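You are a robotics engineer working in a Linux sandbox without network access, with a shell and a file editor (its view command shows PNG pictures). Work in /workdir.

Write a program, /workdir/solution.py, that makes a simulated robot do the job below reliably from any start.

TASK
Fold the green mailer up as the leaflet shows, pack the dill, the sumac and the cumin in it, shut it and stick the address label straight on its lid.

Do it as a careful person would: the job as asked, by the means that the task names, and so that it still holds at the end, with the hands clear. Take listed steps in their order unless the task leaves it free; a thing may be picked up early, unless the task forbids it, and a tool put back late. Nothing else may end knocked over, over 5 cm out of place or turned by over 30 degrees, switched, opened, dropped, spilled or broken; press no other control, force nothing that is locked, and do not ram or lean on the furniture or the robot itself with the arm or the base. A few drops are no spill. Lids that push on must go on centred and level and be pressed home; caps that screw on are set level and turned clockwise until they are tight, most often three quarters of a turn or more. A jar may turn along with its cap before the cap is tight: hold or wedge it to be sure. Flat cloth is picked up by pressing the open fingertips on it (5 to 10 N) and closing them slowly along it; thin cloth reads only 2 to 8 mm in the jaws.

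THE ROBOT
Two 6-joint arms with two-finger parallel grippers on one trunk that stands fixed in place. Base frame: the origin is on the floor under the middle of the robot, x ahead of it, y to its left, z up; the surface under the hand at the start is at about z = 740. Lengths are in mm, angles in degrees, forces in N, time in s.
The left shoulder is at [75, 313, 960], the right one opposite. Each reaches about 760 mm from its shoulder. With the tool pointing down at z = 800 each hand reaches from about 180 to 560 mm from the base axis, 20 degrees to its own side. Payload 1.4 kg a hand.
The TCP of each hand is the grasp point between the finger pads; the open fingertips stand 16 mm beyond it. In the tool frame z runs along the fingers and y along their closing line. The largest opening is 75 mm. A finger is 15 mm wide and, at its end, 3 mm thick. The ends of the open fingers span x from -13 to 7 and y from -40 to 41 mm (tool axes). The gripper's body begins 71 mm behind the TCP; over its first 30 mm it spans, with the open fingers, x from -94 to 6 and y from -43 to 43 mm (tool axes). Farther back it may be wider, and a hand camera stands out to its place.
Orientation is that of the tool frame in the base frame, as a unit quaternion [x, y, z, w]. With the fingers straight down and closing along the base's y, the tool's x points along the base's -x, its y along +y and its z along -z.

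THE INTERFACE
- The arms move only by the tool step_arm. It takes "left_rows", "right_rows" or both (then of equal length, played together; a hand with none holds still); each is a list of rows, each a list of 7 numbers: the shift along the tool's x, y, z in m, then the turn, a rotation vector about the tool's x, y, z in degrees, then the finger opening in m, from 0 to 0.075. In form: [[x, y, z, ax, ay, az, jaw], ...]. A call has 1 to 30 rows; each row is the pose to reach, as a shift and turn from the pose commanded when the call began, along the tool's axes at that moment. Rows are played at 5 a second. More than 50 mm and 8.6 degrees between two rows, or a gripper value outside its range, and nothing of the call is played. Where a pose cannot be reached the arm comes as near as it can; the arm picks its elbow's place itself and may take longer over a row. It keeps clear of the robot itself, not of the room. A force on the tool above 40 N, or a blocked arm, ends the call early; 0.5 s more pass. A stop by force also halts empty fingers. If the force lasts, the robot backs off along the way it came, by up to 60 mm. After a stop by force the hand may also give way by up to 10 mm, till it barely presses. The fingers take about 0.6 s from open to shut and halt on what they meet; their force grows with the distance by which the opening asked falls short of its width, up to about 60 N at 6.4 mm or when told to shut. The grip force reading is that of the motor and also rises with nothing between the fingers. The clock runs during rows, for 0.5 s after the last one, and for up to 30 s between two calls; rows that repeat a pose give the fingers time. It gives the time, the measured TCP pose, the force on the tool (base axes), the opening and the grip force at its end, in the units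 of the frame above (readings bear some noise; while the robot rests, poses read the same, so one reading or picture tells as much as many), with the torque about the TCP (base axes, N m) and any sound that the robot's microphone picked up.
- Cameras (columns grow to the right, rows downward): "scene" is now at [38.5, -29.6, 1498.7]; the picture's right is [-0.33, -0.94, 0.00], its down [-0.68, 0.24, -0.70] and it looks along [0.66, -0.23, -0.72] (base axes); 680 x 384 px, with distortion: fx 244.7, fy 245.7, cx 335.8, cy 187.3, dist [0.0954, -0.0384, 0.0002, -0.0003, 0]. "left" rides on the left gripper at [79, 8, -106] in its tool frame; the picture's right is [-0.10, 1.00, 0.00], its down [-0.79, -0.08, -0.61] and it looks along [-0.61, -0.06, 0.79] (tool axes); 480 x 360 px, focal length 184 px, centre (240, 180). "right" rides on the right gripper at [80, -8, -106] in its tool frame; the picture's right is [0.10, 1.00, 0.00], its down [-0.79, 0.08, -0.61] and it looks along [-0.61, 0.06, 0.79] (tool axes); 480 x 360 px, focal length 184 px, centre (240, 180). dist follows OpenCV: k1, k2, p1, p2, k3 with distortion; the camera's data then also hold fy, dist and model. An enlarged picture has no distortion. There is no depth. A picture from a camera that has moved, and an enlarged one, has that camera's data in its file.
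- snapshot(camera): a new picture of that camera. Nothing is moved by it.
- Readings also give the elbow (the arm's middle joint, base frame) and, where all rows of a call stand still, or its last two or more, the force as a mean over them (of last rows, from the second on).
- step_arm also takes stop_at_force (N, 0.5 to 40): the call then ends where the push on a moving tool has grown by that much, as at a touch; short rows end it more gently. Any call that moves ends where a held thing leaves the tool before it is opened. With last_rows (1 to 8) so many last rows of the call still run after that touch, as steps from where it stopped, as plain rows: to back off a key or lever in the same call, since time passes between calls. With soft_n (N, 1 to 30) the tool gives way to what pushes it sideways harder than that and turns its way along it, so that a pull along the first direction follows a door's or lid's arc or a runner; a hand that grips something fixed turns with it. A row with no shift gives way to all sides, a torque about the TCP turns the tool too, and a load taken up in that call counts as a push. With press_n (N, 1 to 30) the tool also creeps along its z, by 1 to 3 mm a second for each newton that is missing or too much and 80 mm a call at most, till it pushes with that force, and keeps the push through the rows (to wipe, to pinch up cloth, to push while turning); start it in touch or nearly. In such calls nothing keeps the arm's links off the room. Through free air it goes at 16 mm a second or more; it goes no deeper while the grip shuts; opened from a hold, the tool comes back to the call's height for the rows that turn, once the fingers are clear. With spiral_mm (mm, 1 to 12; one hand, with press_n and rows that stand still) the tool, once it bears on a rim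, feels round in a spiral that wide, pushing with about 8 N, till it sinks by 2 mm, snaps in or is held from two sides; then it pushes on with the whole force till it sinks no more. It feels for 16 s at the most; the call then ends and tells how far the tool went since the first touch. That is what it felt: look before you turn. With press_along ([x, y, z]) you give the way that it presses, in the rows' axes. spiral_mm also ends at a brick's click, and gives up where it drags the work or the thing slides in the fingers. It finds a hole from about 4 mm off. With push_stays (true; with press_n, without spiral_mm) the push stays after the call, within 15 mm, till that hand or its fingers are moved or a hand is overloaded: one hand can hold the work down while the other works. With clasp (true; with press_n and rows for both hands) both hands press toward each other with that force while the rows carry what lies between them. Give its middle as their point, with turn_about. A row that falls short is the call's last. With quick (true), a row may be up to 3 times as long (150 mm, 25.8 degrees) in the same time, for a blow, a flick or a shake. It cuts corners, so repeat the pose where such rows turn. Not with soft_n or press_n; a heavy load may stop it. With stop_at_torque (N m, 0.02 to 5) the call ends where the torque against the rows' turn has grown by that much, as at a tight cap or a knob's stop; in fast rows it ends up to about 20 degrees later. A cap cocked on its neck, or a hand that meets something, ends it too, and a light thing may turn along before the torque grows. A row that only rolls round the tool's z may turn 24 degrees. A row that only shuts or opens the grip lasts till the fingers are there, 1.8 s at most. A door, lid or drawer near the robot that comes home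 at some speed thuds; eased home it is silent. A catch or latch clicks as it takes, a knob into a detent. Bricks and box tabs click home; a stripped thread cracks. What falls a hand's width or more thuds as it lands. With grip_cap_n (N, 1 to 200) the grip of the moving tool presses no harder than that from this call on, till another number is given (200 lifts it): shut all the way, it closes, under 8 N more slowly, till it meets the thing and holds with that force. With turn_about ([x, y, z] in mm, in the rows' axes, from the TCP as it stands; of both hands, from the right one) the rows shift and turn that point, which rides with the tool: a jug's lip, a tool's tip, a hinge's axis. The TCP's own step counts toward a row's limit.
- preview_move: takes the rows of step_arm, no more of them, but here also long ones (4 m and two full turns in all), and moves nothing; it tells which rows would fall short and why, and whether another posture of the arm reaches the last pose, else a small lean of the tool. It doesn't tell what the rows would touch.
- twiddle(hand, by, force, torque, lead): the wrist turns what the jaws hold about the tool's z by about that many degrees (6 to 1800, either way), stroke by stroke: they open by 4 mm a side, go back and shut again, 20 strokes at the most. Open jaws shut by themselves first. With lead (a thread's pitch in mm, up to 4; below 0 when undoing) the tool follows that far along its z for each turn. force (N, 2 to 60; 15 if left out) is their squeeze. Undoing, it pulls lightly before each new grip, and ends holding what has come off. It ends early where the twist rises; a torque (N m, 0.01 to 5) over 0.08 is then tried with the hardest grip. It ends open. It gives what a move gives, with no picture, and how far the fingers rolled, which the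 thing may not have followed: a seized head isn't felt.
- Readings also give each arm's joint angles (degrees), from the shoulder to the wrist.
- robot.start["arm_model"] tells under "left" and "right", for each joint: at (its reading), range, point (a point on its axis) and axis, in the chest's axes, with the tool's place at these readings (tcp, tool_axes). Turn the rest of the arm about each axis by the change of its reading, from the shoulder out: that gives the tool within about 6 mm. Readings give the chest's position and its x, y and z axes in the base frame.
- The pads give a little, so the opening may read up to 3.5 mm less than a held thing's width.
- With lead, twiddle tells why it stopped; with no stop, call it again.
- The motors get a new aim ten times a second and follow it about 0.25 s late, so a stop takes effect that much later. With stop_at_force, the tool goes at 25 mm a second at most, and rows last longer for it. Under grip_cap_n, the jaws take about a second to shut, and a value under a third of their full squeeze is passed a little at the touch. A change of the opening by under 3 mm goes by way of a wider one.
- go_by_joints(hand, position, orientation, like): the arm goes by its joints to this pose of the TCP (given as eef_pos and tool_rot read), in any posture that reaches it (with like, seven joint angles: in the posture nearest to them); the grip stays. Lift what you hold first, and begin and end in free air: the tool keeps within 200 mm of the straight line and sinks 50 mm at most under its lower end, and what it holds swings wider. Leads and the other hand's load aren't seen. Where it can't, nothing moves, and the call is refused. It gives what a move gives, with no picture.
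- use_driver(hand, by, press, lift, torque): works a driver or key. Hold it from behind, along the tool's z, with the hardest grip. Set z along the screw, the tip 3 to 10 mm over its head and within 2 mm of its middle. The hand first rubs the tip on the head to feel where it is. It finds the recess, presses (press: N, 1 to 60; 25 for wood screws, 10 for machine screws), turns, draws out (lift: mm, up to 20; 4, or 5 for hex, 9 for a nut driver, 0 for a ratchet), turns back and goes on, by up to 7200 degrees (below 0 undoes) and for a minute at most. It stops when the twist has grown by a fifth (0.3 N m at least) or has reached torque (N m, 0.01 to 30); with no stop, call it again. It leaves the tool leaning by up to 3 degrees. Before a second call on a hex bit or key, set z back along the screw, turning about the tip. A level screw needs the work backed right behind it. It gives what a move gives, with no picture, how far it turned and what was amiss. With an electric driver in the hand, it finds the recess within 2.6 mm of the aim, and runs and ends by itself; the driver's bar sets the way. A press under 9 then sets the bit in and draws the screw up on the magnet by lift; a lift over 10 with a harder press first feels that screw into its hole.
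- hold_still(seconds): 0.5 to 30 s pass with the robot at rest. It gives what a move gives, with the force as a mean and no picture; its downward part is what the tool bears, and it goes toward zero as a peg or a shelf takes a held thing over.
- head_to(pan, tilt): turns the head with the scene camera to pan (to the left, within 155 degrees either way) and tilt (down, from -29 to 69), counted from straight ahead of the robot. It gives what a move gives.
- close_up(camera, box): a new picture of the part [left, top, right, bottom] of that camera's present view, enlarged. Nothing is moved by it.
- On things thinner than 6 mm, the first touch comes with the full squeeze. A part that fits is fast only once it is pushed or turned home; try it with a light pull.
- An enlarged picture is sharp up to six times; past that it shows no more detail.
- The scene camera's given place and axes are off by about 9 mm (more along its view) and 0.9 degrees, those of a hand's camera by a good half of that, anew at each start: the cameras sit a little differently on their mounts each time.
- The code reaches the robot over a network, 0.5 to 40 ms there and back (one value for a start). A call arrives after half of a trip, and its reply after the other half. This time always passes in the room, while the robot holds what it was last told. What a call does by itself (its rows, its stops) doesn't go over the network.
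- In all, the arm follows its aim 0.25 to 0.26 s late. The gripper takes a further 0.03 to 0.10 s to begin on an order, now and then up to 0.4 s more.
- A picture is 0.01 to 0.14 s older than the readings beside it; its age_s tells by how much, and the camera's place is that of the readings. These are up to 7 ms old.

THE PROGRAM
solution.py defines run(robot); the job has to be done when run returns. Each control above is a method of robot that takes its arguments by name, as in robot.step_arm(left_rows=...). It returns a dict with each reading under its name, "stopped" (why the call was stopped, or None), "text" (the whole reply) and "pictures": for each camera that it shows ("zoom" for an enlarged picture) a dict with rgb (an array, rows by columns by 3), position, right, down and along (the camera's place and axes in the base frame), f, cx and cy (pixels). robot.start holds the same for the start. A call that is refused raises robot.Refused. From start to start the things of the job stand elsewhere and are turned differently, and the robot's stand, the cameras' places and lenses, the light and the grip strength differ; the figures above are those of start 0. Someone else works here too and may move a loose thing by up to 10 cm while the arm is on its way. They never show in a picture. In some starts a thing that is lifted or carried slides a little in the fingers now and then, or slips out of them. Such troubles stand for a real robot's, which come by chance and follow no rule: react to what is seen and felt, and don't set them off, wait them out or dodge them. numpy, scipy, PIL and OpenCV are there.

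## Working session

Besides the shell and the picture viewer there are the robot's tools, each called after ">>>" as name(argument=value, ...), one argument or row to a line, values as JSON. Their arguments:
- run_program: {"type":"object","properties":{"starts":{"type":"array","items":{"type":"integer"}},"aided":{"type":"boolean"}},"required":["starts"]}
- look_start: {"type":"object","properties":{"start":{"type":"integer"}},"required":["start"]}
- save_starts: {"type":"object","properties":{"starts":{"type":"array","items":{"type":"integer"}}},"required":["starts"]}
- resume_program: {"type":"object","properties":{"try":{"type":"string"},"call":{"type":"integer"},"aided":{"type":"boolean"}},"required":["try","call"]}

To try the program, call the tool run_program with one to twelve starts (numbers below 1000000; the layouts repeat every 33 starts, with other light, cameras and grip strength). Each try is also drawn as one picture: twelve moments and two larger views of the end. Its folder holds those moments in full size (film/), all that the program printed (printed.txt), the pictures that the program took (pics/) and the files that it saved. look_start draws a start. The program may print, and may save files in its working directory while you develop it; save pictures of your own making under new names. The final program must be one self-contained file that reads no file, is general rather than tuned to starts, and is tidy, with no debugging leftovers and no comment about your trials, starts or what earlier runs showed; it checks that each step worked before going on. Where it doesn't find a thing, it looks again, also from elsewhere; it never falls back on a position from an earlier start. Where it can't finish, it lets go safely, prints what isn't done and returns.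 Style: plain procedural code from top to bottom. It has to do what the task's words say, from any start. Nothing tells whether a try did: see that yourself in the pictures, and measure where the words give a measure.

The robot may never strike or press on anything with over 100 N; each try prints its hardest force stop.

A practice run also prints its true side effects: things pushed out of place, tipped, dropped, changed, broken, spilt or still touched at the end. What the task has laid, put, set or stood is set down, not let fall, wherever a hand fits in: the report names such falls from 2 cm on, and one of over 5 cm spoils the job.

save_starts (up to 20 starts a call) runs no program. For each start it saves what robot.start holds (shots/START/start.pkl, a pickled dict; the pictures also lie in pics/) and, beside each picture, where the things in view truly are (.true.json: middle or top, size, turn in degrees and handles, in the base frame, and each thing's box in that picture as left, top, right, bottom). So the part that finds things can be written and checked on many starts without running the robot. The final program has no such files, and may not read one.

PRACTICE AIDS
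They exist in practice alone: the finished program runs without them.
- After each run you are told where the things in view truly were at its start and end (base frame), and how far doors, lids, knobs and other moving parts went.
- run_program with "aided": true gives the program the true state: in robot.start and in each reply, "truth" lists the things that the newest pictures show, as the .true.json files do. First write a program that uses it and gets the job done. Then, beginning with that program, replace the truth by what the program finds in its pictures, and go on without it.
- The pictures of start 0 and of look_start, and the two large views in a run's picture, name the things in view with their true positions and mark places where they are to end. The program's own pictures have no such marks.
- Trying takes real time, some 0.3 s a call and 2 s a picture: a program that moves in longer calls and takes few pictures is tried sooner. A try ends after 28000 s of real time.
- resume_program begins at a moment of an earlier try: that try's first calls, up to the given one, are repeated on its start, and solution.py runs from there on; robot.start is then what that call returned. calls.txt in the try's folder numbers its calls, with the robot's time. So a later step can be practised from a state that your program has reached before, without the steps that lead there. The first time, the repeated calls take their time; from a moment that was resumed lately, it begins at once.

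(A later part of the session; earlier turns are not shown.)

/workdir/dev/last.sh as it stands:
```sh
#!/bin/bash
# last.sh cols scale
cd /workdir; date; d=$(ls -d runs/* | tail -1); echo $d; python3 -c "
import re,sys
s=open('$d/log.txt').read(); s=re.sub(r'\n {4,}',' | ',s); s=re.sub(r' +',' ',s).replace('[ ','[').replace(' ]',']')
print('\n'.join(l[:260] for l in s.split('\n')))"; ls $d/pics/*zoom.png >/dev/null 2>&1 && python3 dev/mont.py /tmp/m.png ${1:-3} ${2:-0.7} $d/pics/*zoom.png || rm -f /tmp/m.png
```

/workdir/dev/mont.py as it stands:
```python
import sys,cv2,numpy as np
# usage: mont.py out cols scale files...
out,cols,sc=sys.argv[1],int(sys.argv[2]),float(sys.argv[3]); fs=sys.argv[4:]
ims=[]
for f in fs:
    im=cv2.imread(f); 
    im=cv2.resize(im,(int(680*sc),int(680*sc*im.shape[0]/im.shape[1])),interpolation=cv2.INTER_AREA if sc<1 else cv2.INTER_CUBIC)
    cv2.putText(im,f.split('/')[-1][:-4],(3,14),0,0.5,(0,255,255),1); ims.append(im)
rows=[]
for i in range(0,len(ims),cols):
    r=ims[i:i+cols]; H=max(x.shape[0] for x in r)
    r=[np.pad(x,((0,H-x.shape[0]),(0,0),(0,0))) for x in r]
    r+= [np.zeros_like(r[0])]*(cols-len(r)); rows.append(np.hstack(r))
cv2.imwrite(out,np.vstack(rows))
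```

```bash
cd /workdir; dev/last.sh 2 0.8
```

```text
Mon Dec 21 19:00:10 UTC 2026
runs/025_start27
Z -6 (-4, 3, 11, 19, 27)
 r t 8.3 f [49.8 -28.1 1.8] cmd [49.6 -24.3 -6.] F [-4.1 2.6 18.3] op 75.0 g 0.0
 r t 9.9 f [49. -34.6 1.6] cmd [49.6 -39.6 -6.] F [-0.8 1.7 11.1] op 55.0 g 0.1 | ([0.0, 6.0], 0.0, -96.0, 0) fw=1.3 | ([0.0, 6.0], 1.0, -96.0, 0) fw=1.3
Z -9 (-4, 3, 11, 19, 27)
 r t 15.7 f [48. -26.5 1.] cmd [49. -23.6 -9.] F [0.4 0. 18.7] op 74.7 g 0.0
 r t 17.6 f [47.8 -34.8 1.4] cmd [49. -38.9 -9.] F [0.3 0.8 14.1] op 54.3 g 0.1 | ([0.0, 9.0], 0.0, -98.0, 0) row=0.7 | ([0.0, 9.0], 1.0, -98.0, 0) row=0.7
Z -4 (-4, 3, 11, 19, 27)
 r t 23.0 f [46.3 -25.3 2.3] cmd [47.4 -22.9 -4.] F [-4.2 2.8 14.6] op 75.0 g 0.1
 r t 24.6 f [39.9 -26.5 5.2] cmd [47.4 -38.2 -4.] F [-2.7 5. 15.1] op 54.3 g 0.0 | ([0.0, 12.0], 0.0, -99.0, 0) fw=1.3
UNREACH right [47.4 -55.4 52.7] [41.7 74.8 32.1 88. 69.9 -44.5] 6.4 | ([-3.0, 18.0], 1.0, -99.0, 0) fw=1.3
Z -6 (-4, 0, 5, 10, 16)
 r t 31.6 f [48.2 -26.9 2.] cmd [48.5 -24.3 -6.] F [-3.6 2.2 16.2] op 74.7 g 0.1
 r t 33.4 f [47.9 -33.5 1.1] cmd [48.5 -39.6 -6.] F [0.9 -0.9 9.9] op 55.0 g 0.1 | ([-0.0, 7.0], 0.0, -100.0, 0) fw=1 lfe=0.5 | ([-0.0, 7.0], 1.0, -100.0, 0) fw=1 lfe=0.5
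Z -6 (-4, 4, 12, 20, 28, 36)
 r t 42.5 f [130.7 24.6 1.8] cmd [130.1 26. -6.] F [-3. 3.3 15.6] op 74.6 g 0.1
UNREACH right [156.2 26. 23.] [31.8 91.9 5.7 88. 116.5 46.7] 90.7
```

```bash
cd /workdir; ls; ls dev; ls runs | tail -5; wc -l dev/*.py
```

```text
__pycache__
dev
pics
runs
shots
solution.py
start0
a1.py
a2.py
a3.py
a4.py
b.sh
cal.py
calc.py
ctl.py
e1.py
e10.py
e11.py
e2.py
e3.py
e4.py
e5.py
e6.py
e7.py
e8.py
e9.py
fit0.py
geo.py
kin.py
last.sh
lib0.py
mock.py
mont.py
off.py
t1.py
viz.py
021_start27
022_start27
023_start27
024_start27
025_start27
   12 dev/a1.py
   41 dev/a2.py
   42 dev/a3.py
   10 dev/a4.py
   54 dev/cal.py
    2 dev/calc.py
  122 dev/ctl.py
   25 dev/e1.py
   31 dev/e10.py
   32 dev/e11.py
   24 dev/e2.py
   35 dev/e3.py
   20 dev/e4.py
   19 dev/e5.py
   22 dev/e6.py
   21 dev/e7.py
   21 dev/e8.py
   29 dev/e9.py
   50 dev/fit0.py
   98 dev/geo.py
   24 dev/kin.py
   91 dev/lib0.py
   54 dev/mock.py
   14 dev/mont.py
   17 dev/off.py
   15 dev/t1.py
   22 dev/viz.py
  947 total
```

```bash
cd /workdir/dev; cat lib0.py; cat ctl.py; cat b.sh last.sh
```

```text
import numpy as np, cv2, json, pickle
from scipy.spatial.transform import Rotation as Rot, Slerp
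np.set_printoptions(precision=1, suppress=True, linewidth=200)
S = {}
import builtins
def print(*a):
    with open('log.txt','a') as f: builtins.print(*a,file=f)
def unit(v):
    v=np.asarray(v,float); return v/np.linalg.norm(v)
def frame(z, y):
    z=unit(z); y=np.asarray(y,float); y=unit(y-z*(y@z))
    return np.column_stack([np.cross(y,z),y,z])
def init(robot):
    S['robot']=robot; S['r']=robot.start
    S['cmd']={h:meas(h) for h in('left','right')}
    S['jaw']={h:min(75,robot.start[h+'_opening']) for h in('left','right')}
def meas(h):
    r=S['r']; return np.array(r[h+'_eef_pos'],float), Rot.from_quat(r[h+'_tool_rot']).as_matrix()
def rows_for(h, poses):
    p0,R0=S['cmd'][h]
    return [[*(R0.T@(p-p0)/1000), *np.degrees(Rot.from_matrix(R0.T@R).as_rotvec()), j/1000] for p,R,j in poses]
def line(h,p,R=None,jaw=None,step=30,n=None):
    p0,R0=S['cmd'][h]; p=np.array(p,float)
    R=R0 if R is None else R; jaw=S['jaw'][h] if jaw is None else jaw
    rv=Rot.from_matrix(R0.T@R).as_rotvec()
    n=n or int(max(1,np.ceil(np.linalg.norm(p-p0)/step),np.ceil(np.degrees(np.linalg.norm(rv))/8)))
    return [(p0+(p-p0)*k/n,R0@Rot.from_rotvec(rv*k/n).as_matrix(),jaw) for k in range(1,n+1)]
def play(paths,**kw):
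    n=max(len(v) for v in paths.values())
    paths={h:v+[v[-1]]*(n-len(v)) for h,v in paths.items()}
    for i in range(0,n,30):
        a={h+'_rows':rows_for(h,v[i:i+30]) for h,v in paths.items()}
        r=S['r']=S['robot'].step_arm(**a,**kw)
        for h,v in paths.items():
            p,R,j=v[i:i+30][-1]; S['cmd'][h]=(p,R); S['jaw'][h]=j
        if r['stopped']:
            print('STOPPED',r['stopped'])
            for h in paths: S['cmd'][h]=meas(h)
            break
    return r
def go(h,p,R=None,jaw=None,step=30,**kw):
    return play({h:line(h,p,R,jaw,step)},**kw)
def rep(h,tag=''):
    p,R=meas(h); pc,Rc=S['cmd'][h]; r=S['r']
    print(tag,h,'t',r['clock'],'meas',p,'err',p-pc,'rot',np.degrees(Rot.from_matrix(R@Rc.T).as_rotvec()),'F',r[h+'_wrist_force'],'op',r[h+'_opening'],'q',r[h+'_joint angles'])
def proj(c,P):
    d=np.asarray(P,float)-c['position']
    x,y,z=d@c['right'],d@c['down'],d@c['along']
    a,b=x/z,y/z
    if 'dist' in c:
        k1,k2,p1,p2,k3=c['dist']; r2=a*a+b*b; g=1+k1*r2+k2*r2*r2+k3*r2**3
        a,b=a*g+2*p1*a*b+p2*(r2+2*a*a),b*g+p1*(r2+2*b*b)+2*p2*a*b
    return np.stack([c['cx']+c['f']*a,c['cy']+c.get('fy',c['f'])*b],-1)
def zoom(cam,P,half):
    r=S['robot'].snapshot(camera=cam); c=r['pictures'][cam]
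    u,v=proj(c,P); H,W=c['rgb'].shape[:2]
    hh=half*H/W
    u=np.clip(u,half,W-half); v=np.clip(v,hh,H-hh)
    return S['robot'].close_up(camera=cam,box=[int(u-half),int(v-hh),int(u+half),int(v+hh)])
DOWN=frame([0,0,-1],[0,1,0])
def setbox(c,yaw,z=740):
    y=np.radians(yaw); S['B']=(np.array([c[0],c[1],z],float),np.array([[np.cos(y),-np.sin(y),0],[np.sin(y),np.cos(y),0],[0,0,1]]))
def truth(name=None):
    t=S['r'].get('truth') or []
    if isinstance(t,dict): t=t['things']
    d={x['name'].replace('green mailer ',''):x for x in t}
    return d if name is None else d.get(name)
def angs(tag=''):
    d=truth(); m=d.get('green mailer')
    print(tag,'BOX',m and (m['centre'],m['yaw'],m['tilt']),{''.join(w[0] for w in k.split()):v['now'] for k,v in d.items() if 'now' in v and abs(v['now'])>0.5}, 'zero:',' '.join(''.join(w[0] for w in k.split()) for k,v in d.items() if 'now' in v and abs(v['now'])<=0.5))
def W(p): return S['B'][0]+S['B'][1]@np.array(p,float)
def Wd(v): return S['B'][1]@np.array(v,float)
def L(p): return S['B'][1].T@(np.array(p,float)-S['B'][0])
def bf(z,y): return frame(Wd(z),Wd(y))
def tcp(tip,R,off=(0,0,16)): return W(tip)-R@np.array(off,float)
def tipat(h,off=(0,0,16)):
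    p,R=meas(h); return L(p+R@np.array(off,float))
def gob(h,tip,R=None,jaw=None,step=30,off=(0,0,16),**kw):
    R=S['cmd'][h][1] if R is None else R
    return go(h,tcp(tip,R,off),R,jaw,step,**kw)
def repb(h,tag='',off=(0,0,16)):
    p,R=meas(h); pc,Rc=S['cmd'][h]; r=S['r']
    print(tag,h[0],'t',r['clock'],'tip',tipat(h,off),'cmd',L(pc+Rc@np.array(off,float)),'rot',np.degrees(S['B'][1].T@Rot.from_matrix(R@Rc.T).as_rotvec()),'F',S['B'][1].T@np.array(r[h+'_wrist_force']),'op',r[h+'_opening'])
def sd(a): return np.sin(np.radians(a))
def cd(a): return np.cos(np.radians(a))
def look(P=(0,0,0),half=60):
    if 'sc' not in S: S['sc']=S['robot'].snapshot(camera='scene')['pictures']['scene']
    u,v=proj(S['sc'],W(P)); hh=half*384/680
    r=S['robot'].close_up(camera='scene',box=[int(u-half),int(v-hh),int(u+half),int(v+hh)])
    if 'truth' in r: S['r']['truth']=r['truth']
    return r['pictures']['zoom']
HANDS=('left','right')
def init(robot,st=None):
    S['robot']=robot; S['r']=robot.start
    S['M']={h:arm_model(robot.start,h) for h in HANDS} if 'arm_model' in robot.start else {h:{k:np.array(v) for k,v in MODELS[h].items()} for h in HANDS}
    S['cal']={h:np.array(CAL[st,h][0]) if st is not None else np.zeros(21) for h in HANDS}
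    S['cmd']={}; S['aim']={}; S['q']={}
    for h in HANDS: resync(h)
    S['jaw']={h:min(75,max(0,robot.start[h+'_opening'])) for h in HANDS}
def reading(h):
    r=S['r']; return np.array(r[h+'_eef_pos'],float), Rot.from_quat(r[h+'_tool_rot']).as_matrix()
def joints(h): return np.array(S['r'][h+'_joint angles'],float)[JI]
def meas(h):
    q=joints(h); P,Q=true_fk(S['M'][h],S['cal'][h],q)
    return P+reading(h)[0]-fk(S['M'][h],q)[0],Q
def resync(h):
    S['cmd'][h]=reading(h); S['aim'][h]=meas(h); S['q'][h]=joints(h)
def solve(h,p,R,q):
    m=S['M'][h]
    for _ in range(4):
        P,Q=true_fk(m,S['cal'][h],q); Pn,Qn,_,_=fk(m,q)
        if np.linalg.norm(P-p)<0.1 and np.abs(Q-R).max()<1e-3: break
        q,e=ik(m,p+Pn-P,Qn@Q.T@R,q)
    P,Q=true_fk(m,S['cal'][h],q)
    return q,np.linalg.norm(P-p)+2*np.linalg.norm(rvec(Q.T@R))
def seg(a,b,step=30,turn=7,n=None):
    (p0,R0,j0),(p,R,j)=a,b
    w=rvec(R0.T@R); t0,t1=p0+16*R0[:,2],p+16*R[:,2]
    n=n or int(max(1,np.ceil(np.linalg.norm(p-p0)/step),np.ceil(np.linalg.norm(t1-t0)/step),np.ceil(np.linalg.norm(w)/turn)))
    Rs=[R0@rv(w*k/n) for k in range(1,n+1)]
    return [(t0+(t1-t0)*(k+1)/n-16*Q[:,2],Q,j) for k,Q in enumerate(Rs)]
def line(h,p,R=None,jaw=None,step=30,n=None):
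    p0,R0=S['aim'][h]
    return seg((p0,R0,0),(np.array(p,float),R0 if R is None else R,S['jaw'][h] if jaw is None else jaw),step,n=n)
def play(paths,**kw):
    n=max(len(v) for v in paths.values())
    paths={h:v+[v[-1]]*(n-len(v)) for h,v in paths.items()}
    for i in range(0,n,30):
        a={}; end={}; qs={}
        for h,v in paths.items():
            q=S['q'][h]; out=[]; qs[h]=[]
            for p,R,j in v[i:i+30]:
                q,e=solve(h,p,R,q); P,Q,_,_=fk(S['M'][h],q); out.append((P,Q,j)); qs[h].append(q)
                if e>2: print('UNREACH',h,L(p),q,round(e,1))
            a[h+'_rows']=rows_for(h,out); end[h]=(P,Q,q,p,R,j)
        r=S['r']=S['robot'].step_arm(**a,**kw)
        with open('track.pkl','ab') as f: pickle.dump((qs,{k:v for k,v in r.items() if k not in('pictures','text')}),f)
        for h,(P,Q,q,p,R,j) in end.items():
            S['cmd'][h]=(P,Q); S['q'][h]=q; S['aim'][h]=(p,R); S['jaw'][h]=j
        for l in r['text'].split('\n'):
            if not l.startswith(('clock','left_','right_','chest','head','left joints','right joints','stops so far')): print('TEXT',l)
        if r['stopped'] or 'out of reach' in r['text']:
            for h in paths: resync(h)
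            break
    return r
def via(h,pts,step=30,off=(0,0,16)):
    cur=(*S['aim'][h],S['jaw'][h]); out=[]
    for w in pts:
        R=w[1] if len(w)>1 and w[1] is not None else cur[1]; j=w[2] if len(w)>2 and w[2] is not None else cur[2]
        nxt=(tcp(w[0],R,off),R,j); out+=seg(cur,nxt,w[3] if len(w)>3 else step); cur=nxt
    return out
def settle(h,tip,R=None,off=(0,0,16),tol=0.8,n=3,mask=(1,1,1)):
    for _ in range(n):
        e=(np.array(tip)-tipat(h,off))*mask
        if np.abs(e).max()<tol: break
        p,Q=S['aim'][h]; play({h:[(p+Wd(e),Q,S['jaw'][h])]})
def repb(h,tag='',off=(0,0,16)):
    p,R=meas(h); pc,Rc=S['aim'][h]; r=S['r']
    print(tag,h[0],'t',r['clock'],'tip',tipat(h,off),'cmd',L(pc+Rc@np.array(off,float)),'rot',S['B'][1].T@rvec(R@Rc.T),'F',S['B'][1].T@np.array(r[h+'_wrist_force']),'op',r[h+'_opening'])
def hz(h,k=2.5,at=(240,165)):
    w,hh=240/k,180/k
    r=S['robot'].close_up(camera=h,box=[int(at[0]-w),int(at[1]-hh),int(at[0]+w),int(at[1]+hh)])
    if 'truth' in r: S['r']['truth']=r['truth']
    return r['pictures']['zoom']
def angs(tag=''):
    d=truth(); m=d.get('green mailer')
    print('     ',tag,m and (L(m['centre'])[:2].round(0).tolist(),m['centre'][2]-741,m['yaw'],m['tilt']),' '.join(''.join(w[0] for w in k.split())+'=%g'%v['now'] for k,v in d.items() if 'now' in v and abs(v['now'])>0.4))
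import time
def low(R,jaw=0):
    c=[(x,y,16) for x in(-7,5) for y in(-jaw/2-3,jaw/2+3)]
    return min((R@(np.array(p)-[0,0,16]))[2] for p in c)
def bias(h,off=(0,0,16)):
    p,R=S['aim'][h]; return L(p+R@np.array(off,float))-tipat(h,off)
def nudge(h,d,n=1,R=None,jaw=None,**kw):
    p,Q=S['aim'][h]; return play({h:line(h,p+Wd(d),R,jaw,n=n)},**kw)
def ang(name):
    t=truth(name); return t['now'] if t else None
def rebox():
    m=truth('green mailer'); setbox(m['centre'],m['yaw'])
def rel(h,ds,jaw=None):
    p,Q=S['aim'][h]; j=S['jaw'][h] if jaw is None else jaw
    return [(p+Wd(d),Q,j) for d in ds]
def pinch(P,u,phi,jaw,cam):
    # P: inner finger tip (box), u: unit dir from inner finger to the free edge, phi: roll up
    u=np.array(u,float); Z=np.array([0,0,1.]); e=u*cd(phi)+Z*sd(phi); z=-Z*cd(phi)+u*sd(phi)
    R=bf(z,e)
    if R[:,0]@Wd(cam)<0: R=bf(z,-e)
    return (W(np.array(P)+e*jaw/2)-16*R[:,2],R,jaw)
def goto(h,*poses,step=30):
    cur=(*S['aim'][h],S['jaw'][h]); out=[]
    for p in poses: out+=seg(cur,p,step); cur=p
    return out
def rp(h,u,tag=''):
    p,R=meas(h); r=S['r']; j=r[h+'_opening']; y=R[:,1]*np.sign(R[:,1]@Wd(u))
    t=p+16*R[:,2]
    print(tag,'t',r['clock'],'in',L(t-y*j/2),'out',L(t+y*j/2),'F',S['B'][1].T@np.array(r[h+'_wrist_force']),'op',j,'g',r[h+'_grip_force'])
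    angs()
def hb(cam,lx=0,ly=0):
    return S['B'][1]@rv([-ly,lx,0])@frame([0,0,-1],[sd(cam),-cd(cam),0])
def fp(P,R,j,side,x=0):
    """pose with the inner tip edge of the finger on `side` (box direction) at P"""
    s=np.sign(R[:,1]@Wd(side)); return (W(P)-R@[x,s*j/2,16],R,j)
def rf(h,side,x=0,tag=''):
    p,R=meas(h); r=S['r']; j=r[h+'_opening']; s=np.sign(R[:,1]@Wd(side)); pc,Rc=S['aim'][h]
    print(tag,h[0],'t',r['clock'],'f',L(p+R@[x,s*j/2,16]),'cmd',L(pc+Rc@[x,s*S['jaw'][h]/2,16]),'F',S['B'][1].T@np.array(r[h+'_wrist_force']),'op',j,'g',r[h+'_grip_force'])
def lean(R,ax,a): return rv(Wd(ax)*a)@R
def fine(h,pose,n=3,tol=0.7):
    for _ in range(n):
        p,R=meas(h); e=pose[0]+16*pose[1][:,2]-p-16*R[:,2]
        if np.abs(e).max()<tol: break
        a,Q=S['aim'][h]; play({h:line(h,a+e)})
    return S['aim'][h][0]-pose[0]
def sh(pose,b): return (pose[0]+b,*pose[1:])
#!/bin/bash
cd /workdir/dev; cat lib0.py kin.py fit0.py cal.py calc.py ctl.py "$@" > ../solution.py; python3 -m py_compile ../solution.py; date
#!/bin/bash
# last.sh cols scale
cd /workdir; date; d=$(ls -d runs/* | tail -1); echo $d; python3 -c "
import re,sys
s=open('$d/log.txt').read(); s=re.sub(r'\n {4,}',' | ',s); s=re.sub(r' +',' ',s).replace('[ ','[').replace(' ]',']')
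print('\n'.join(l[:260] for l in s.split('\n')))"; ls $d/pics/*zoom.png >/dev/null 2>&1 && python3 dev/mont.py /tmp/m.png ${1:-3} ${2:-0.7} $d/pics/*zoom.png || rm -f /tmp/m.png
```

```bash
cd /workdir/dev; cat kin.py fit0.py cal.py; cut -c1-300 calc.py; cat geo.py off.py mock.py
```

```text
JI=[0,1,3,4,5,6]
def arm_model(start,h):
    m=start['arm_model'][h]; C=np.array(start['chest axes'],float).T; o=np.array(start['chest position'],float)
    return dict(at=np.array(m['at'])[JI],range=np.array(m['range'])[JI],point=np.array(m['point'])[JI]@C.T+o,
        axis=np.array([unit(a) for a in np.array(m['axis'])[JI]])@C.T,tcp=C@np.array(m['tcp'])+o,R=Rot.from_matrix(C@np.array(m['tool_axes']).T).as_matrix())
def rod(a,t):
    K=np.array([[0,-a[2],a[1]],[a[2],0,-a[0]],[-a[1],a[0],0]]); return np.eye(3)+np.sin(t)*K+(1-np.cos(t))*K@K
def fk(m,q):
    R=np.eye(3); t=np.zeros(3); pts=[]; axs=[]
    for k in range(6):
        pts.append(R@m['point'][k]+t); axs.append(R@m['axis'][k])
        Q=rod(m['axis'][k],np.radians(q[k]-m['at'][k]))
        t=t+R@(m['point'][k]-Q@m['point'][k]); R=R@Q
    return R@m['tcp']+t,R@m['R'],np.array(pts),np.array(axs)
def ik(m,p,R,q0,it=60):
    q=np.array(q0,float)
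    for _ in range(it):
        P,Q,pts,axs=fk(m,q)
        e=np.r_[p-P,150*Rot.from_matrix(R@Q.T).as_rotvec()]
        if np.linalg.norm(e)<0.05: break
        J=np.vstack([np.cross(axs,P-pts).T,150*axs.T])
        d=np.degrees(np.linalg.solve(J.T@J+25*np.eye(6),J.T@e))
        q=np.clip(q+d*min(1,15/np.abs(d).max()),m['range'][:,0],m['range'][:,1])
    return q,np.linalg.norm(e)
from scipy.optimize import least_squares
HALF=[(0,-87.5),(5.5,-89),(9.5,-93),(11,-98.5),(89.5,-98.5),(89.5,-96.5),(106,-96),(131,-81),(131,-52.5),(127.5,-49),None,
      (131,-47.7),(145.7,-47.7),(145.7,-43.5),(202.5,-40.5),(202.5,-12),None,(202.5,12),(202.5,40.5),(145.7,43.5),(145.7,47.7),(131,47.7),None,
      (127.5,49),(131,52.5),(131,81.5),(106,96.5),(96,96.7),None,(94,104.5),(100,108),(112,119),(125,139),(125,166),(82.5,181),(82.5,188),None,(77,189),(77,213),(75.3,221.5),(70.7,228.3),(64,232.8),(56,234.5),(0,234.5)]
def outline(step=5):
    P=[];N=[];I=[]
    for i,(a,b) in enumerate(zip(HALF,HALF[1:])):
        if a is None or b is None: continue
        a,b=np.array(a),np.array(b); l=np.linalg.norm(b-a)
        if l<4: continue
        n=max(1,int(l/step)); d=(b-a)/l
        for t in (np.arange(n)+.5)/n:
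            for s in(1,-1):
                P.append([s*(a+t*(b-a))[0],(a+t*(b-a))[1],0]); N.append([s*d[1],-d[0],0]); I.append(i)
    return np.array(P),np.array(N),np.array(I)
OP,ON,OI=outline()
def sample(im,uv):
    return cv2.remap(im,(uv[...,0]-.5).astype(np.float32),(uv[...,1]-.5).astype(np.float32),cv2.INTER_LINEAR,borderMode=cv2.BORDER_CONSTANT)
def moved(c,x,piv):
    Q=Rot.from_rotvec(np.radians(x[3:6])).as_matrix(); d=dict(c)
    d['position']=piv+Q@(c['position']-piv)+x[:3]
    for k in('right','down','along'): d[k]=Q@c[k]
    return d
def edges(c,P,N,rng):
    im=c['rgb'].astype(np.float32); H,Wd_=im.shape[:2]
    uv=proj(c,P); T=np.cross([0,0,1.],N); t=proj(c,P+T)-uv; n=np.stack([t[:,1],-t[:,0]],1); n/=np.linalg.norm(n,axis=1)[:,None]
    n*=np.sign(((proj(c,P+N)-uv)*n).sum(1))[:,None]
    s=np.arange(-rng-5,rng+5.1,0.5); pr=sample(im,uv[:,None]+s[None,:,None]*n[:,None])
    r=pr[...,0]; g=(pr[...,1]-r)/(pr[...,1]+r+10)
    k=np.arange(10,len(s)-10)
    rise=(r[:,k+2]-r[:,k-2])/(r[:,k+2]+r[:,k-2]+20)
    gin=np.maximum(g[:,k-6],g[:,k-10]); gout=g[:,k+5]
    sc=(r[:,k+2]-r[:,k-2])*((gin>0.08)&(gout<-0.025)&(r[:,k+5]>1.4*r[:,k-6]))
    j=(sc*(1-0.5*np.abs(s[k])/(rng+1))).argmax(1); i=np.arange(len(P))
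    d=r[:,2:]-r[:,:-2]; kk=k[j][:,None]+np.arange(-3,4); w=np.maximum(d[i[:,None],kk-1],0)**2+1e-6
    pos=(w*s[kk]).sum(1)/w.sum(1)
    e=uv+pos[:,None]*n
    ok=(sc[i,j]>8)&((P-c['position'])@c['along']>30)&(e[:,0]>6)&(e[:,0]<Wd_-6)&(e[:,1]>6)&(e[:,1]<H-6)
    return ok,e,n
def fit_cam(c,B,rngs=(25,15,8,4,3)):
    x=np.zeros(6); piv=c['position']
    for rng in rngs:
        d=moved(c,x,piv); P=B[0]+OP@B[1].T; N=ON@B[1].T
        P[:,2]+=np.where(((d['position']-P)*N).sum(1)>0,0,2.8)
        ok,e,n=edges(d,P,N,rng)
        f=lambda x:((proj(moved(c,x,piv),P[ok])-e[ok])*n[ok]).sum(1)
        x=least_squares(lambda x:np.r_[f(x),x*[.03,.03,.03,.1,.1,.1]*rng/25],x,loss='cauchy',f_scale=max(0.4,rng/6)).x
    res=f(x); d=moved(c,x,piv)
    sc=((proj(d,P[ok]+N[ok])-proj(d,P[ok]))*n[ok]).sum(1)
    return d,x,res,ok,-res/sc,(P[ok],e[ok],n[ok])
def rv(x): return Rot.from_rotvec(np.radians(x)).as_matrix()
def rvec(R): return np.degrees(Rot.from_matrix(R).as_rotvec())
def axes(c): return np.column_stack([c['right'],c['down'],c['along']])
def tau(P,Q,pts,axs):
    com=np.array([(pts[2]+pts[3])/2,(pts[3]+pts[4])/2,pts[5],P+Q@[-38,0,-95]]); w=np.array([.98,.47,.4,.7])*9.81e-3
    out=np.zeros(6)
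    for j in(2,3,4):
        d=w[j-2:]@(com[j-2:]-pts[j]); out[j]=-d[1]*axs[j][0]+d[0]*axs[j][1]
    return out
def true_fk(m,x,q):
    t=tau(*fk(m,q))
    P,Q,_,_=fk(m,q+x[:6]+np.r_[0,0,x[18:21],0]*(t-[0,0,4.8,0.3,0,0]))
    G=rv(x[9:12]); o=m['point'][0]
    return o+G@(P-o)+x[6:9],G@Q
def apexes(pics,tc,Rc):
    im=np.percentile(np.array([c['rgb'][...,1] for c in pics],np.float32),75,axis=0).astype(np.float32)
    c=dict(pics[0],position=tc,right=Rc[:,0],down=Rc[:,1],along=Rc[:,2]); out=[]
    for y in(-38.5,38.5):
        a=proj(c,[5,y,16]); d=unit(a-proj(c,[0,y,0])); e=np.array([-d[1],d[0]])
        s,t=np.meshgrid(np.arange(-30,22,.25),np.arange(-24,24,.25),indexing='ij')
        p=sample(im,a+s[...,None]*d+t[...,None]*e)
        m=p<(np.percentile(p[:40],15)+np.percentile(p[-60:],30))/2
        n,lab=cv2.connectedComponents(m.astype(np.uint8)); m=lab==np.bincount(lab[:8][m[:8]]).argmax()
        i=np.nonzero(m.sum(1)>=8)[0].max(); out.append(a+s[i,0]*d+t[0][m[i-4]].mean()*e)
    return np.array(out)
def calibrate(m,shots,B,tip=(5.8,38.5,15.3),wt=3,verbose=False):
    O=[]
    for c,q in shots:
        d,x,res,ok,mm,o=fit_cam(c,B); P,Q,_,_=fk(m,q)
        O.append((q,Q.T@(c['position']-P),Q.T@axes(c),d['position'],axes(d)))
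    tc=np.mean([o[1] for o in O],0); Rc=Rot.from_matrix([o[2] for o in O]).mean().as_matrix()
    qs=[ik(m,c['position']-axes(c)@Rc.T@tc,axes(c)@Rc.T,q)[0] for c,q in shots]
    ap=apexes([c for c,q in shots],tc,Rc); T=np.array([[tip[0],-tip[1],tip[2]],tip])
    def res(x):
        out=[]; t=tc+x[12:15]; R=rv(x[15:18])@Rc
        for o,q in zip(O,qs):
            P,Q=true_fk(m,x,q); Q2=o[4]@R.T
            out.append(np.r_[o[3]-Q2@t-P,4*rvec(Q2@Q.T)])
        c=dict(shots[0][0],position=t,right=R[:,0],down=R[:,1],along=R[:,2])
        return np.array(out),(proj(c,T)-ap).ravel()
    pri=0.7/np.r_[[3]*6,[10,10,3],[1]*3,[4]*3,[.5]*3,[.4]*3]; x0=np.zeros(21); x0[18]=0.4
    x=x0.copy(); w=np.ones(len(O))
    def f(x):
        a,b=res(x); return np.r_[(a*w[:,None]).ravel(),wt*b,(x-x0)*pri]
    for it in range(6):
        r=f(x); J=np.array([(f(x+.01*e)-r)/.01 for e in np.eye(len(x))]).T
        x=x-np.linalg.lstsq(J,r,rcond=None)[0]
        w=1/np.sqrt(1+(res(x)[0]**2).sum(1)/9)
    a,b=res(x); t=tc+x[12:15]; R=rv(x[15:18])@Rc
    if verbose:
        rays=np.c_[(ap-[240,180])/shots[0][0]['f'],[1,1]]@R.T
        k=np.linalg.lstsq(np.array([[rays[0,0],-rays[1,0]],[rays[0,2],-rays[1,2]],[rays[0,1],-rays[1,1]]]),[0,0,-77],rcond=None)[0]
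        print('res',np.median(np.abs(a),0)*1.5,np.abs(a).max(0),'px',b,'\n x',x,'\n tips',t+k[:,None]*rays)
    return x,t,R
CAL={(19, 'left'): [[-0.5236, 1.3383, -0.3143, 4.6257, 0.1496, -1.6114, 13.5691, -3.2947, -2.6482, 0.3532, -0.9881, 0.0618, -2.2514, 1.6123, 6.9067, 0.0271, -0.4846, 0.1466, 0.1656, 0.4362, 0.2326], [76.8991, 9.3881, -99.6223], [[-0.1016, -0.7813, -0.6158], [0.9948, -0.08, -0.0626], [-0.0004, -0.619
MODELS={'left': {'at': [13.68, 9.92, 89.54, 80.07, 89.52, 13.13], 'range': [[-148.0, 173.0], [-88.0, 118.0], [2.0, 175.0], [-88.0, 88.0], [2.0, 178.0], [-118.0, 118.0]], 'point': [[60.1, 300.2, 919.1], [79.5, 295.4, 960.0], [123.7, 284.7, 1220.1], [368.1, 225.2, 1239.0], [407.1, 215.8, 1165.3], [368
"""offline geometry: hands, blank, distances, drawing (box frame)"""
import numpy as np, cv2
from scipy.spatial import ConvexHull
from scipy.spatial.transform import Rotation as Rot
def rv(x): return Rot.from_rotvec(np.radians(x)).as_matrix()
def boxv(x,y,z): return np.array([(a,b,c) for a in x for b in y for c in z],float)
def sect(secs,s): return np.array([(x,s*y,z) for z,x0,t in secs for x in(x0,5) for y in(0,t)],float)
def cyl(r,z0,z1,x=0): return np.array([(x+r*np.cos(a),r*np.sin(a),z) for a in np.arange(12)*np.pi/6 for z in(z0,z1)])
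HP={}
for s,n in((1,'p'),(-1,'m')):
    HP['tip'+n]=sect([(16,-7,3),(-10,-30,6)],s); HP['fin'+n]=sect([(-10,-30,6),(-30,-48,13),(-65,-90,22),(-71,-90,22)],s)
HP['body']=boxv((-94,6),(-43,43),(-101,-71)); HP['motor']=cyl(30,-185,-101,-44)
HP['conn']=boxv((-98,-70),(-16,16),(-135,-101))
HP['cam']=boxv((-16,16),(-16,16),(-16,16))@rv([0,-38,0]).T+[88,0,-118]; HP['stalk']=boxv((-20,85),(-14,14),(-135,-119))
T=2.8
POLY={'base':[(-93,-46.5),(93,-46.5),(93,46.5),(-93,46.5)],'fw':[(-89.5,-98.5),(89.5,-98.5),(89.5,-46.5),(-89.5,-46.5)],
 'bw':[(-89.5,99),(89.5,99),(89.5,46.5),(-89.5,46.5)],'lid':[(-81.7,99),(81.7,99),(81.7,188),(-81.7,188)],
 'tuck':[(s*x,y) for s in(1,-1) for x,y in((77,188),(77,213),(70.7,228.3),(56,234.5))]}
HINGE={'fw':('base',(0,-46.5),(-1,0,0)),'bw':('base',(0,46.5),(1,0,0)),'lid':('bw',(0,99),(1,0,0)),'tuck':('lid',(0,188),(1,0,0))}
for s,n in((1,'r'),(-1,'l')):
    for k,par,x,pl in(('fe','fw',89.5,[(89.5,-96.5),(106,-96),(131,-81),(131,-49),(89.5,-49)]),('be','bw',89.5,[(89.5,96.5),(106,96.5),(131,81),(131,49),(89.5,49)]),
        ('ow','base',93,[(93,-47.7),(145.7,-47.7),(145.7,47.7),(93,47.7)]),('wt',n+'ow',145.7,[(145.7,-43.5),(152.8,-43.2),(152.8,43.2),(145.7,43.5)]),
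        ('iw',n+'wt',152.8,[(152.8,-43.2),(202.5,-40.5),(202.5,40.5),(152.8,43.2)]),('wg','lid',81.7,[(81.7,181),(125,166),(125,139),(112,119),(100,108),(81.7,101.5)])):
        POLY[n+k]=[(s*a,b) for a,b in pl]; HINGE[n+k]=(par,(s*x,0),(0,-s,0))
BP={k:np.array([(x,y,z) for x,y in v for z in(0,T)],float) for k,v in POLY.items()}
def panel_poses(A):
    out={'base':(np.zeros(3),np.eye(3))}
    for k,(par,(x,y),ax) in HINGE.items():
        p,R=out[par]; Q=rv(np.array(ax)*A.get(k,0)); o=np.array([x,y,T/2]); out[k]=(p+R@(o-Q@o),R@Q)
    return out
def on(A,k,P):
    p,R=panel_poses(A)[k]; return p+R@np.array(P,float)
PARTS={**{'L'+k:v for k,v in HP.items()},**{'R'+k:v for k,v in HP.items()},**BP}
FACES={}
for k,v in PARTS.items():
    H=ConvexHull(v); f={}
    for s,e in zip(H.simplices,H.equations): f.setdefault(tuple(e.round(3)),set()).update(s)
    FACES[k]=[]
    for e,s in f.items():
        s=list(s); P=v[s]; c=P.mean(0); a=(P[0]-c)/np.linalg.norm(P[0]-c); b=np.cross(e[:3],a)
        FACES[k].append((np.array(e[:3]),P[np.argsort(np.arctan2((P-c)@b,(P-c)@a))]))
NRM={k:np.array([n for n,_ in f]) for k,f in FACES.items()}; EDG={}
for k,f in FACES.items():
    e=np.vstack([P-np.roll(P,1,0) for _,P in f]); e/=np.linalg.norm(e,axis=1)[:,None]; keep=[]
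    for x in e:
        if all(abs(x@y)<0.995 for y in keep): keep.append(x)
    EDG[k]=np.array(keep)
def poses(A,hands):
    """hands: {'L':(tip,R,jaw)} tip = tool point (0,0,16) in the box frame"""
    out=dict(panel_poses(A)) if A is not None else {}
    for h,(t,R,j) in hands.items():
        p=np.array(t,float)-16*R[:,2]
        for k in HP: out[h+k]=(p+R[:,1]*j/2*({'p':1,'m':-1}[k[-1]] if k[:3] in('tip','fin') else 0),R)
    return out
def dists(A,hands,lim=25):
    P=poses(A,hands)
    V={k:p+PARTS[k]@R.T for k,(p,R) in P.items()}; lo={k:v.min(0) for k,v in V.items()}; hi={k:v.max(0) for k,v in V.items()}; out=[]
    def d(a,b):
        if max((lo[a]-hi[b]).max(),(lo[b]-hi[a]).max())>lim: return
        c=np.cross((EDG[a]@P[a][1].T)[:,None],EDG[b]@P[b][1].T).reshape(-1,3); n=np.linalg.norm(c,axis=1); c=c[n>.02]/n[n>.02,None]
        w=(V[a][:,None]-V[b]).reshape(-1,3); w=w[(w*w).sum(1).argmin()]
        ax=np.vstack([NRM[a]@P[a][1].T,NRM[b]@P[b][1].T,c,w/(np.linalg.norm(w)+1e-9)+1e-9]); x,y=V[a]@ax.T,V[b]@ax.T
        g=np.maximum(x.min(0)-y.max(0),y.min(0)-x.max(0)).max()
        if g<lim: out.append((round(float(g),1),a,b))
    for h in hands:
        for k in HP:
            if A is not None:
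                for b in BP: d(h+k,b)
            z=(P[h+k][0]+PARTS[h+k]@P[h+k][1].T)[:,2].min()
            if z<lim: out.append((round(float(z),1),h+k,'table'))
    if len(hands)==2:
        for a in HP:
            for b in HP: d('L'+a,'R'+b)
    return sorted(out)
def brief(D,n=8):
    seen={}
    for x,a,b in D:
        key=(a[0],b[0] if b[0] in 'LR' else b)
        seen.setdefault(key,'%s-%s %.1f'%(a,b,x))
    return ', '.join(list(seen.values())[:n])
def draw(A,hands,az=-60,el=30,sc=1.3,c=(0,20,50),size=(520,440),txt=''):
    P=poses(A,hands); W,H=size
    f=np.array([np.cos(np.radians(el))*np.cos(np.radians(az)),np.cos(np.radians(el))*np.sin(np.radians(az)),np.sin(np.radians(el))])
    r=np.array([-np.sin(np.radians(az)),np.cos(np.radians(az)),0]); u=np.cross(f,r)
    im=np.full((H,W,3),225,np.uint8); Z=np.full((H,W),-1e9); yy,xx=np.mgrid[:H,:W]
    for k,(p,R) in P.items():
        col=np.array((200,110,70) if k[0]=='L' else (70,90,210) if k[0]=='R' else (90,170,90))
        for n,F in FACES[k]:
            n=R@n
            if n@f<=1e-3: continue
            Q=p+F@R.T-c; uv=np.c_[W/2+sc*Q@r,H/2-sc*Q@u]; m=np.zeros((H,W),np.uint8)
            pts=(uv*16).astype(np.int32); cv2.fillConvexPoly(m,pts,1,shift=4); cv2.polylines(m,[pts],True,2,shift=4); i=m>0
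            z=np.clip((Q[0]@n-(n@r)*(xx[i]-W/2)/sc+(n@u)*(yy[i]-H/2)/sc)/(n@f),(Q@f).min(),(Q@f).max())
            ok=z>Z[i]; a,b=yy[i][ok],xx[i][ok]; Z[a,b]=z[ok]
            im[a,b]=(col*(0.65+0.35*(n@np.array([.3,-.4,.86])))*np.where(m[a,b]==2,.5,1)[:,None]).clip(0,255)
    cv2.putText(im,txt,(4,14),0,.45,(0,0,0),1); return im
def sheet(ims,cols=3,fn='/tmp/g.png'):
    ims=ims+[ims[0]*0]*(-len(ims)%cols); cv2.imwrite(fn,np.vstack([np.hstack(ims[i:i+cols]) for i in range(0,len(ims),cols)]))
import sys; sys.path.insert(0,'/workdir/dev')
import builtins
for f in('lib0','kin','fit0','cal','calc','ctl'): exec(open('/workdir/dev/%s.py'%f).read())
print=builtins.print
from geo import *
MOD={h:{k:np.array(v) for k,v in MODELS[h[0]=='L' and 'left' or 'right'].items()} for h in 'LR'}
def hand(cam,lean=(0,0)):
    """cam: azimuth of the camera side (box frame, deg); lean: the hand's top leans toward (X,Y) by this vector (deg)"""
    return rv([-lean[1],lean[0],0])@frame([0,0,-1],[sd(cam),-cd(cam),0])
def reach(h,tip,R,box=(400,0,-90)):
    setbox(box[:2],box[2]); Rw=S['B'][1]@R; p=W(tip)-16*Rw[:,2]; m=MOD[h]; best=None
    d=p-m['point'][0]; a=np.degrees(np.arctan2(d[1],d[0]))
    for j6 in(0,-90,90):
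        q,e=ik(m,p,Rw,[a,40,90,45,90,j6],80)
        if best is None or e<best[1]-0.01: best=(q,e)
        if e<0.1: break
    q,e=best; return q,e,np.minimum(q-m['range'][:,0],m['range'][:,1]-q).min()
"""dry run of ../solution.py on a kinematic stand-in"""
import sys,pickle,json,runpy,os,copy
exec(open('/workdir/dev/off.py').read())
def segd(a,b,c,d):
    t=np.linspace(0,1,12)[:,None]; P=a+t*(b-a); e=d-c; s=np.clip((P-c)@e/(e@e+1e-9),0,1)[:,None]
    return np.linalg.norm(P-c-s*e,axis=1).min()
def caps(m,q):
    P,Q,p,ax=fk(m,q); w=P+Q@[-44,0,-110]
    return [('upper',p[1],p[2],40),('fore',p[2],p[3],38),('wrist',p[3],p[4],70),('yawm',p[4]-ax[4]*30,p[4]+ax[4]*80*np.sign((p[5]-p[4])@ax[4]),35),('roll',p[5],w,34),('camc',P+Q@[-20,0,-125],P+Q@[88,0,-118],24),('bodyc',P+Q@[-70,0,-90],P+Q@[-20,0,-90],40)]
def armgap(ml,ql,mr,qr):
    return min((segd(a[1],a[2],b[1],b[2])-a[3]-b[3],a[0],b[0]) for a in caps(ml,ql) for b in caps(mr,qr))
def bodygap(m,q):
    out=[]
    for n,a,b,r in caps(m,q)[1:]:
        P=a+np.linspace(0,1,8)[:,None]*(b-a); out.append((np.linalg.norm(np.maximum(np.c_[P[:,0]-160,np.abs(P[:,1])-440,P[:,2]-880],0),axis=1).min()-r,n))
    return min(out)
class Mock:
    class Refused(Exception): pass
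    def __init__(s,st):
        s.start=pickle.load(open('/workdir/shots/%d/start.pkl'%st,'rb')); t=json.load(open('/workdir/shots/%d/pics/000_scene.true.json'%st))
        s.start['truth']=t; s.r={k:v for k,v in s.start.items() if k!='pictures'}; s.n=0
        s.m={h:arm_model(s.start,h) for h in HANDS}; s.q={h:np.array(s.start[h+'_joint angles'])[JI] for h in HANDS}
        s.c={h:(np.array(s.start[h+'_eef_pos']),Rot.from_quat(s.start[h+'_tool_rot']).as_matrix()) for h in HANDS}; s.j={h:75 for h in HANDS}
    def reply(s): return dict(copy.deepcopy(s.r),text='',stopped=None)
    def head_to(s,**k): return s.reply()
    def hold_still(s,seconds): s.r['clock']+=seconds; return s.reply()
    def snapshot(s,camera): return dict(pictures={camera:s.start['pictures'][camera]})
    def close_up(s,camera,box): return dict(pictures={'zoom':s.start['pictures'][camera]})
    def step_arm(s,left_rows=None,right_rows=None,**k):
        s.n+=1; rows={h:r for h,r in zip(HANDS,(left_rows,right_rows)) if r}; c0=dict(s.c); warn={}
        def w(key,v,txt):
            if key not in warn or v<warn[key][0]: warn[key]=(v,txt)
        n=len(list(rows.values())[0]); assert n<=30
        for i in range(n):
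            for h,r in rows.items():
                p,R=c0[h]; r=r[i]; p,R=p+R@np.array(r[:3])*1000,R@rv(r[3:6]); assert 0<=r[6]<=0.075,r
                qk=3 if k.get("quick") else 1; assert np.linalg.norm(p-s.c[h][0])<=50*qk and np.linalg.norm(rvec(R.T@s.c[h][1]))<=8.6*qk,('row too long',s.n,i)
                s.c[h]=(p,R); s.j[h]=r[6]*1000; s.q[h],e=ik(s.m[h],p,R,s.q[h])
                if e>1: w(h+'ik',-e,'%s ik %.1f q %s'%(h,e,s.q[h]))
                g=bodygap(s.m[h],s.q[h])
                if g[0]<15: w(h+'b',g[0],'%s body %.0f %s row %d'%(h,*g,i))
            g=armgap(s.m['left'],s.q['left'],s.m['right'],s.q['right'])
            if g[0]<15: w('a',g[0],'arms %.0f %s %s row %d'%(*g,i))
            D=[d for d in dists(None,{h[0].upper():(s.c[h][0]+16*s.c[h][1][:,2]-[0,0,740],s.c[h][1],s.j[h]) for h in HANDS},12) if not(d[2]=='table' and d[1][1:4] in('tip','fin'))]
            if D: w('h',D[0][0],'hands %s row %d'%(D[0],i))
        for v in warn.values(): print('call',s.n,v[1])
        for h in rows:
            q=s.q[h]; s.r[h+'_eef_pos']=s.c[h][0].tolist(); s.r[h+'_tool_rot']=Rot.from_matrix(s.c[h][1]).as_quat().tolist(); s.r[h+'_joint angles']=[q[0],q[1],0,*q[2:]]; s.r[h+'_opening']=s.j[h]
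        s.r['clock']+=n*.2+.5
        return s.reply()
if __name__=='__main__':
    os.makedirs('/tmp/mock',exist_ok=True); os.chdir('/tmp/mock'); os.system('rm -f *')
    m=Mock(int(sys.argv[1])); runpy.run_path('/workdir/solution.py')['run'](m); print('calls',m.n,'clock',round(m.r['clock']))
    os.system('grep UNREACH log.txt | head -5')
```

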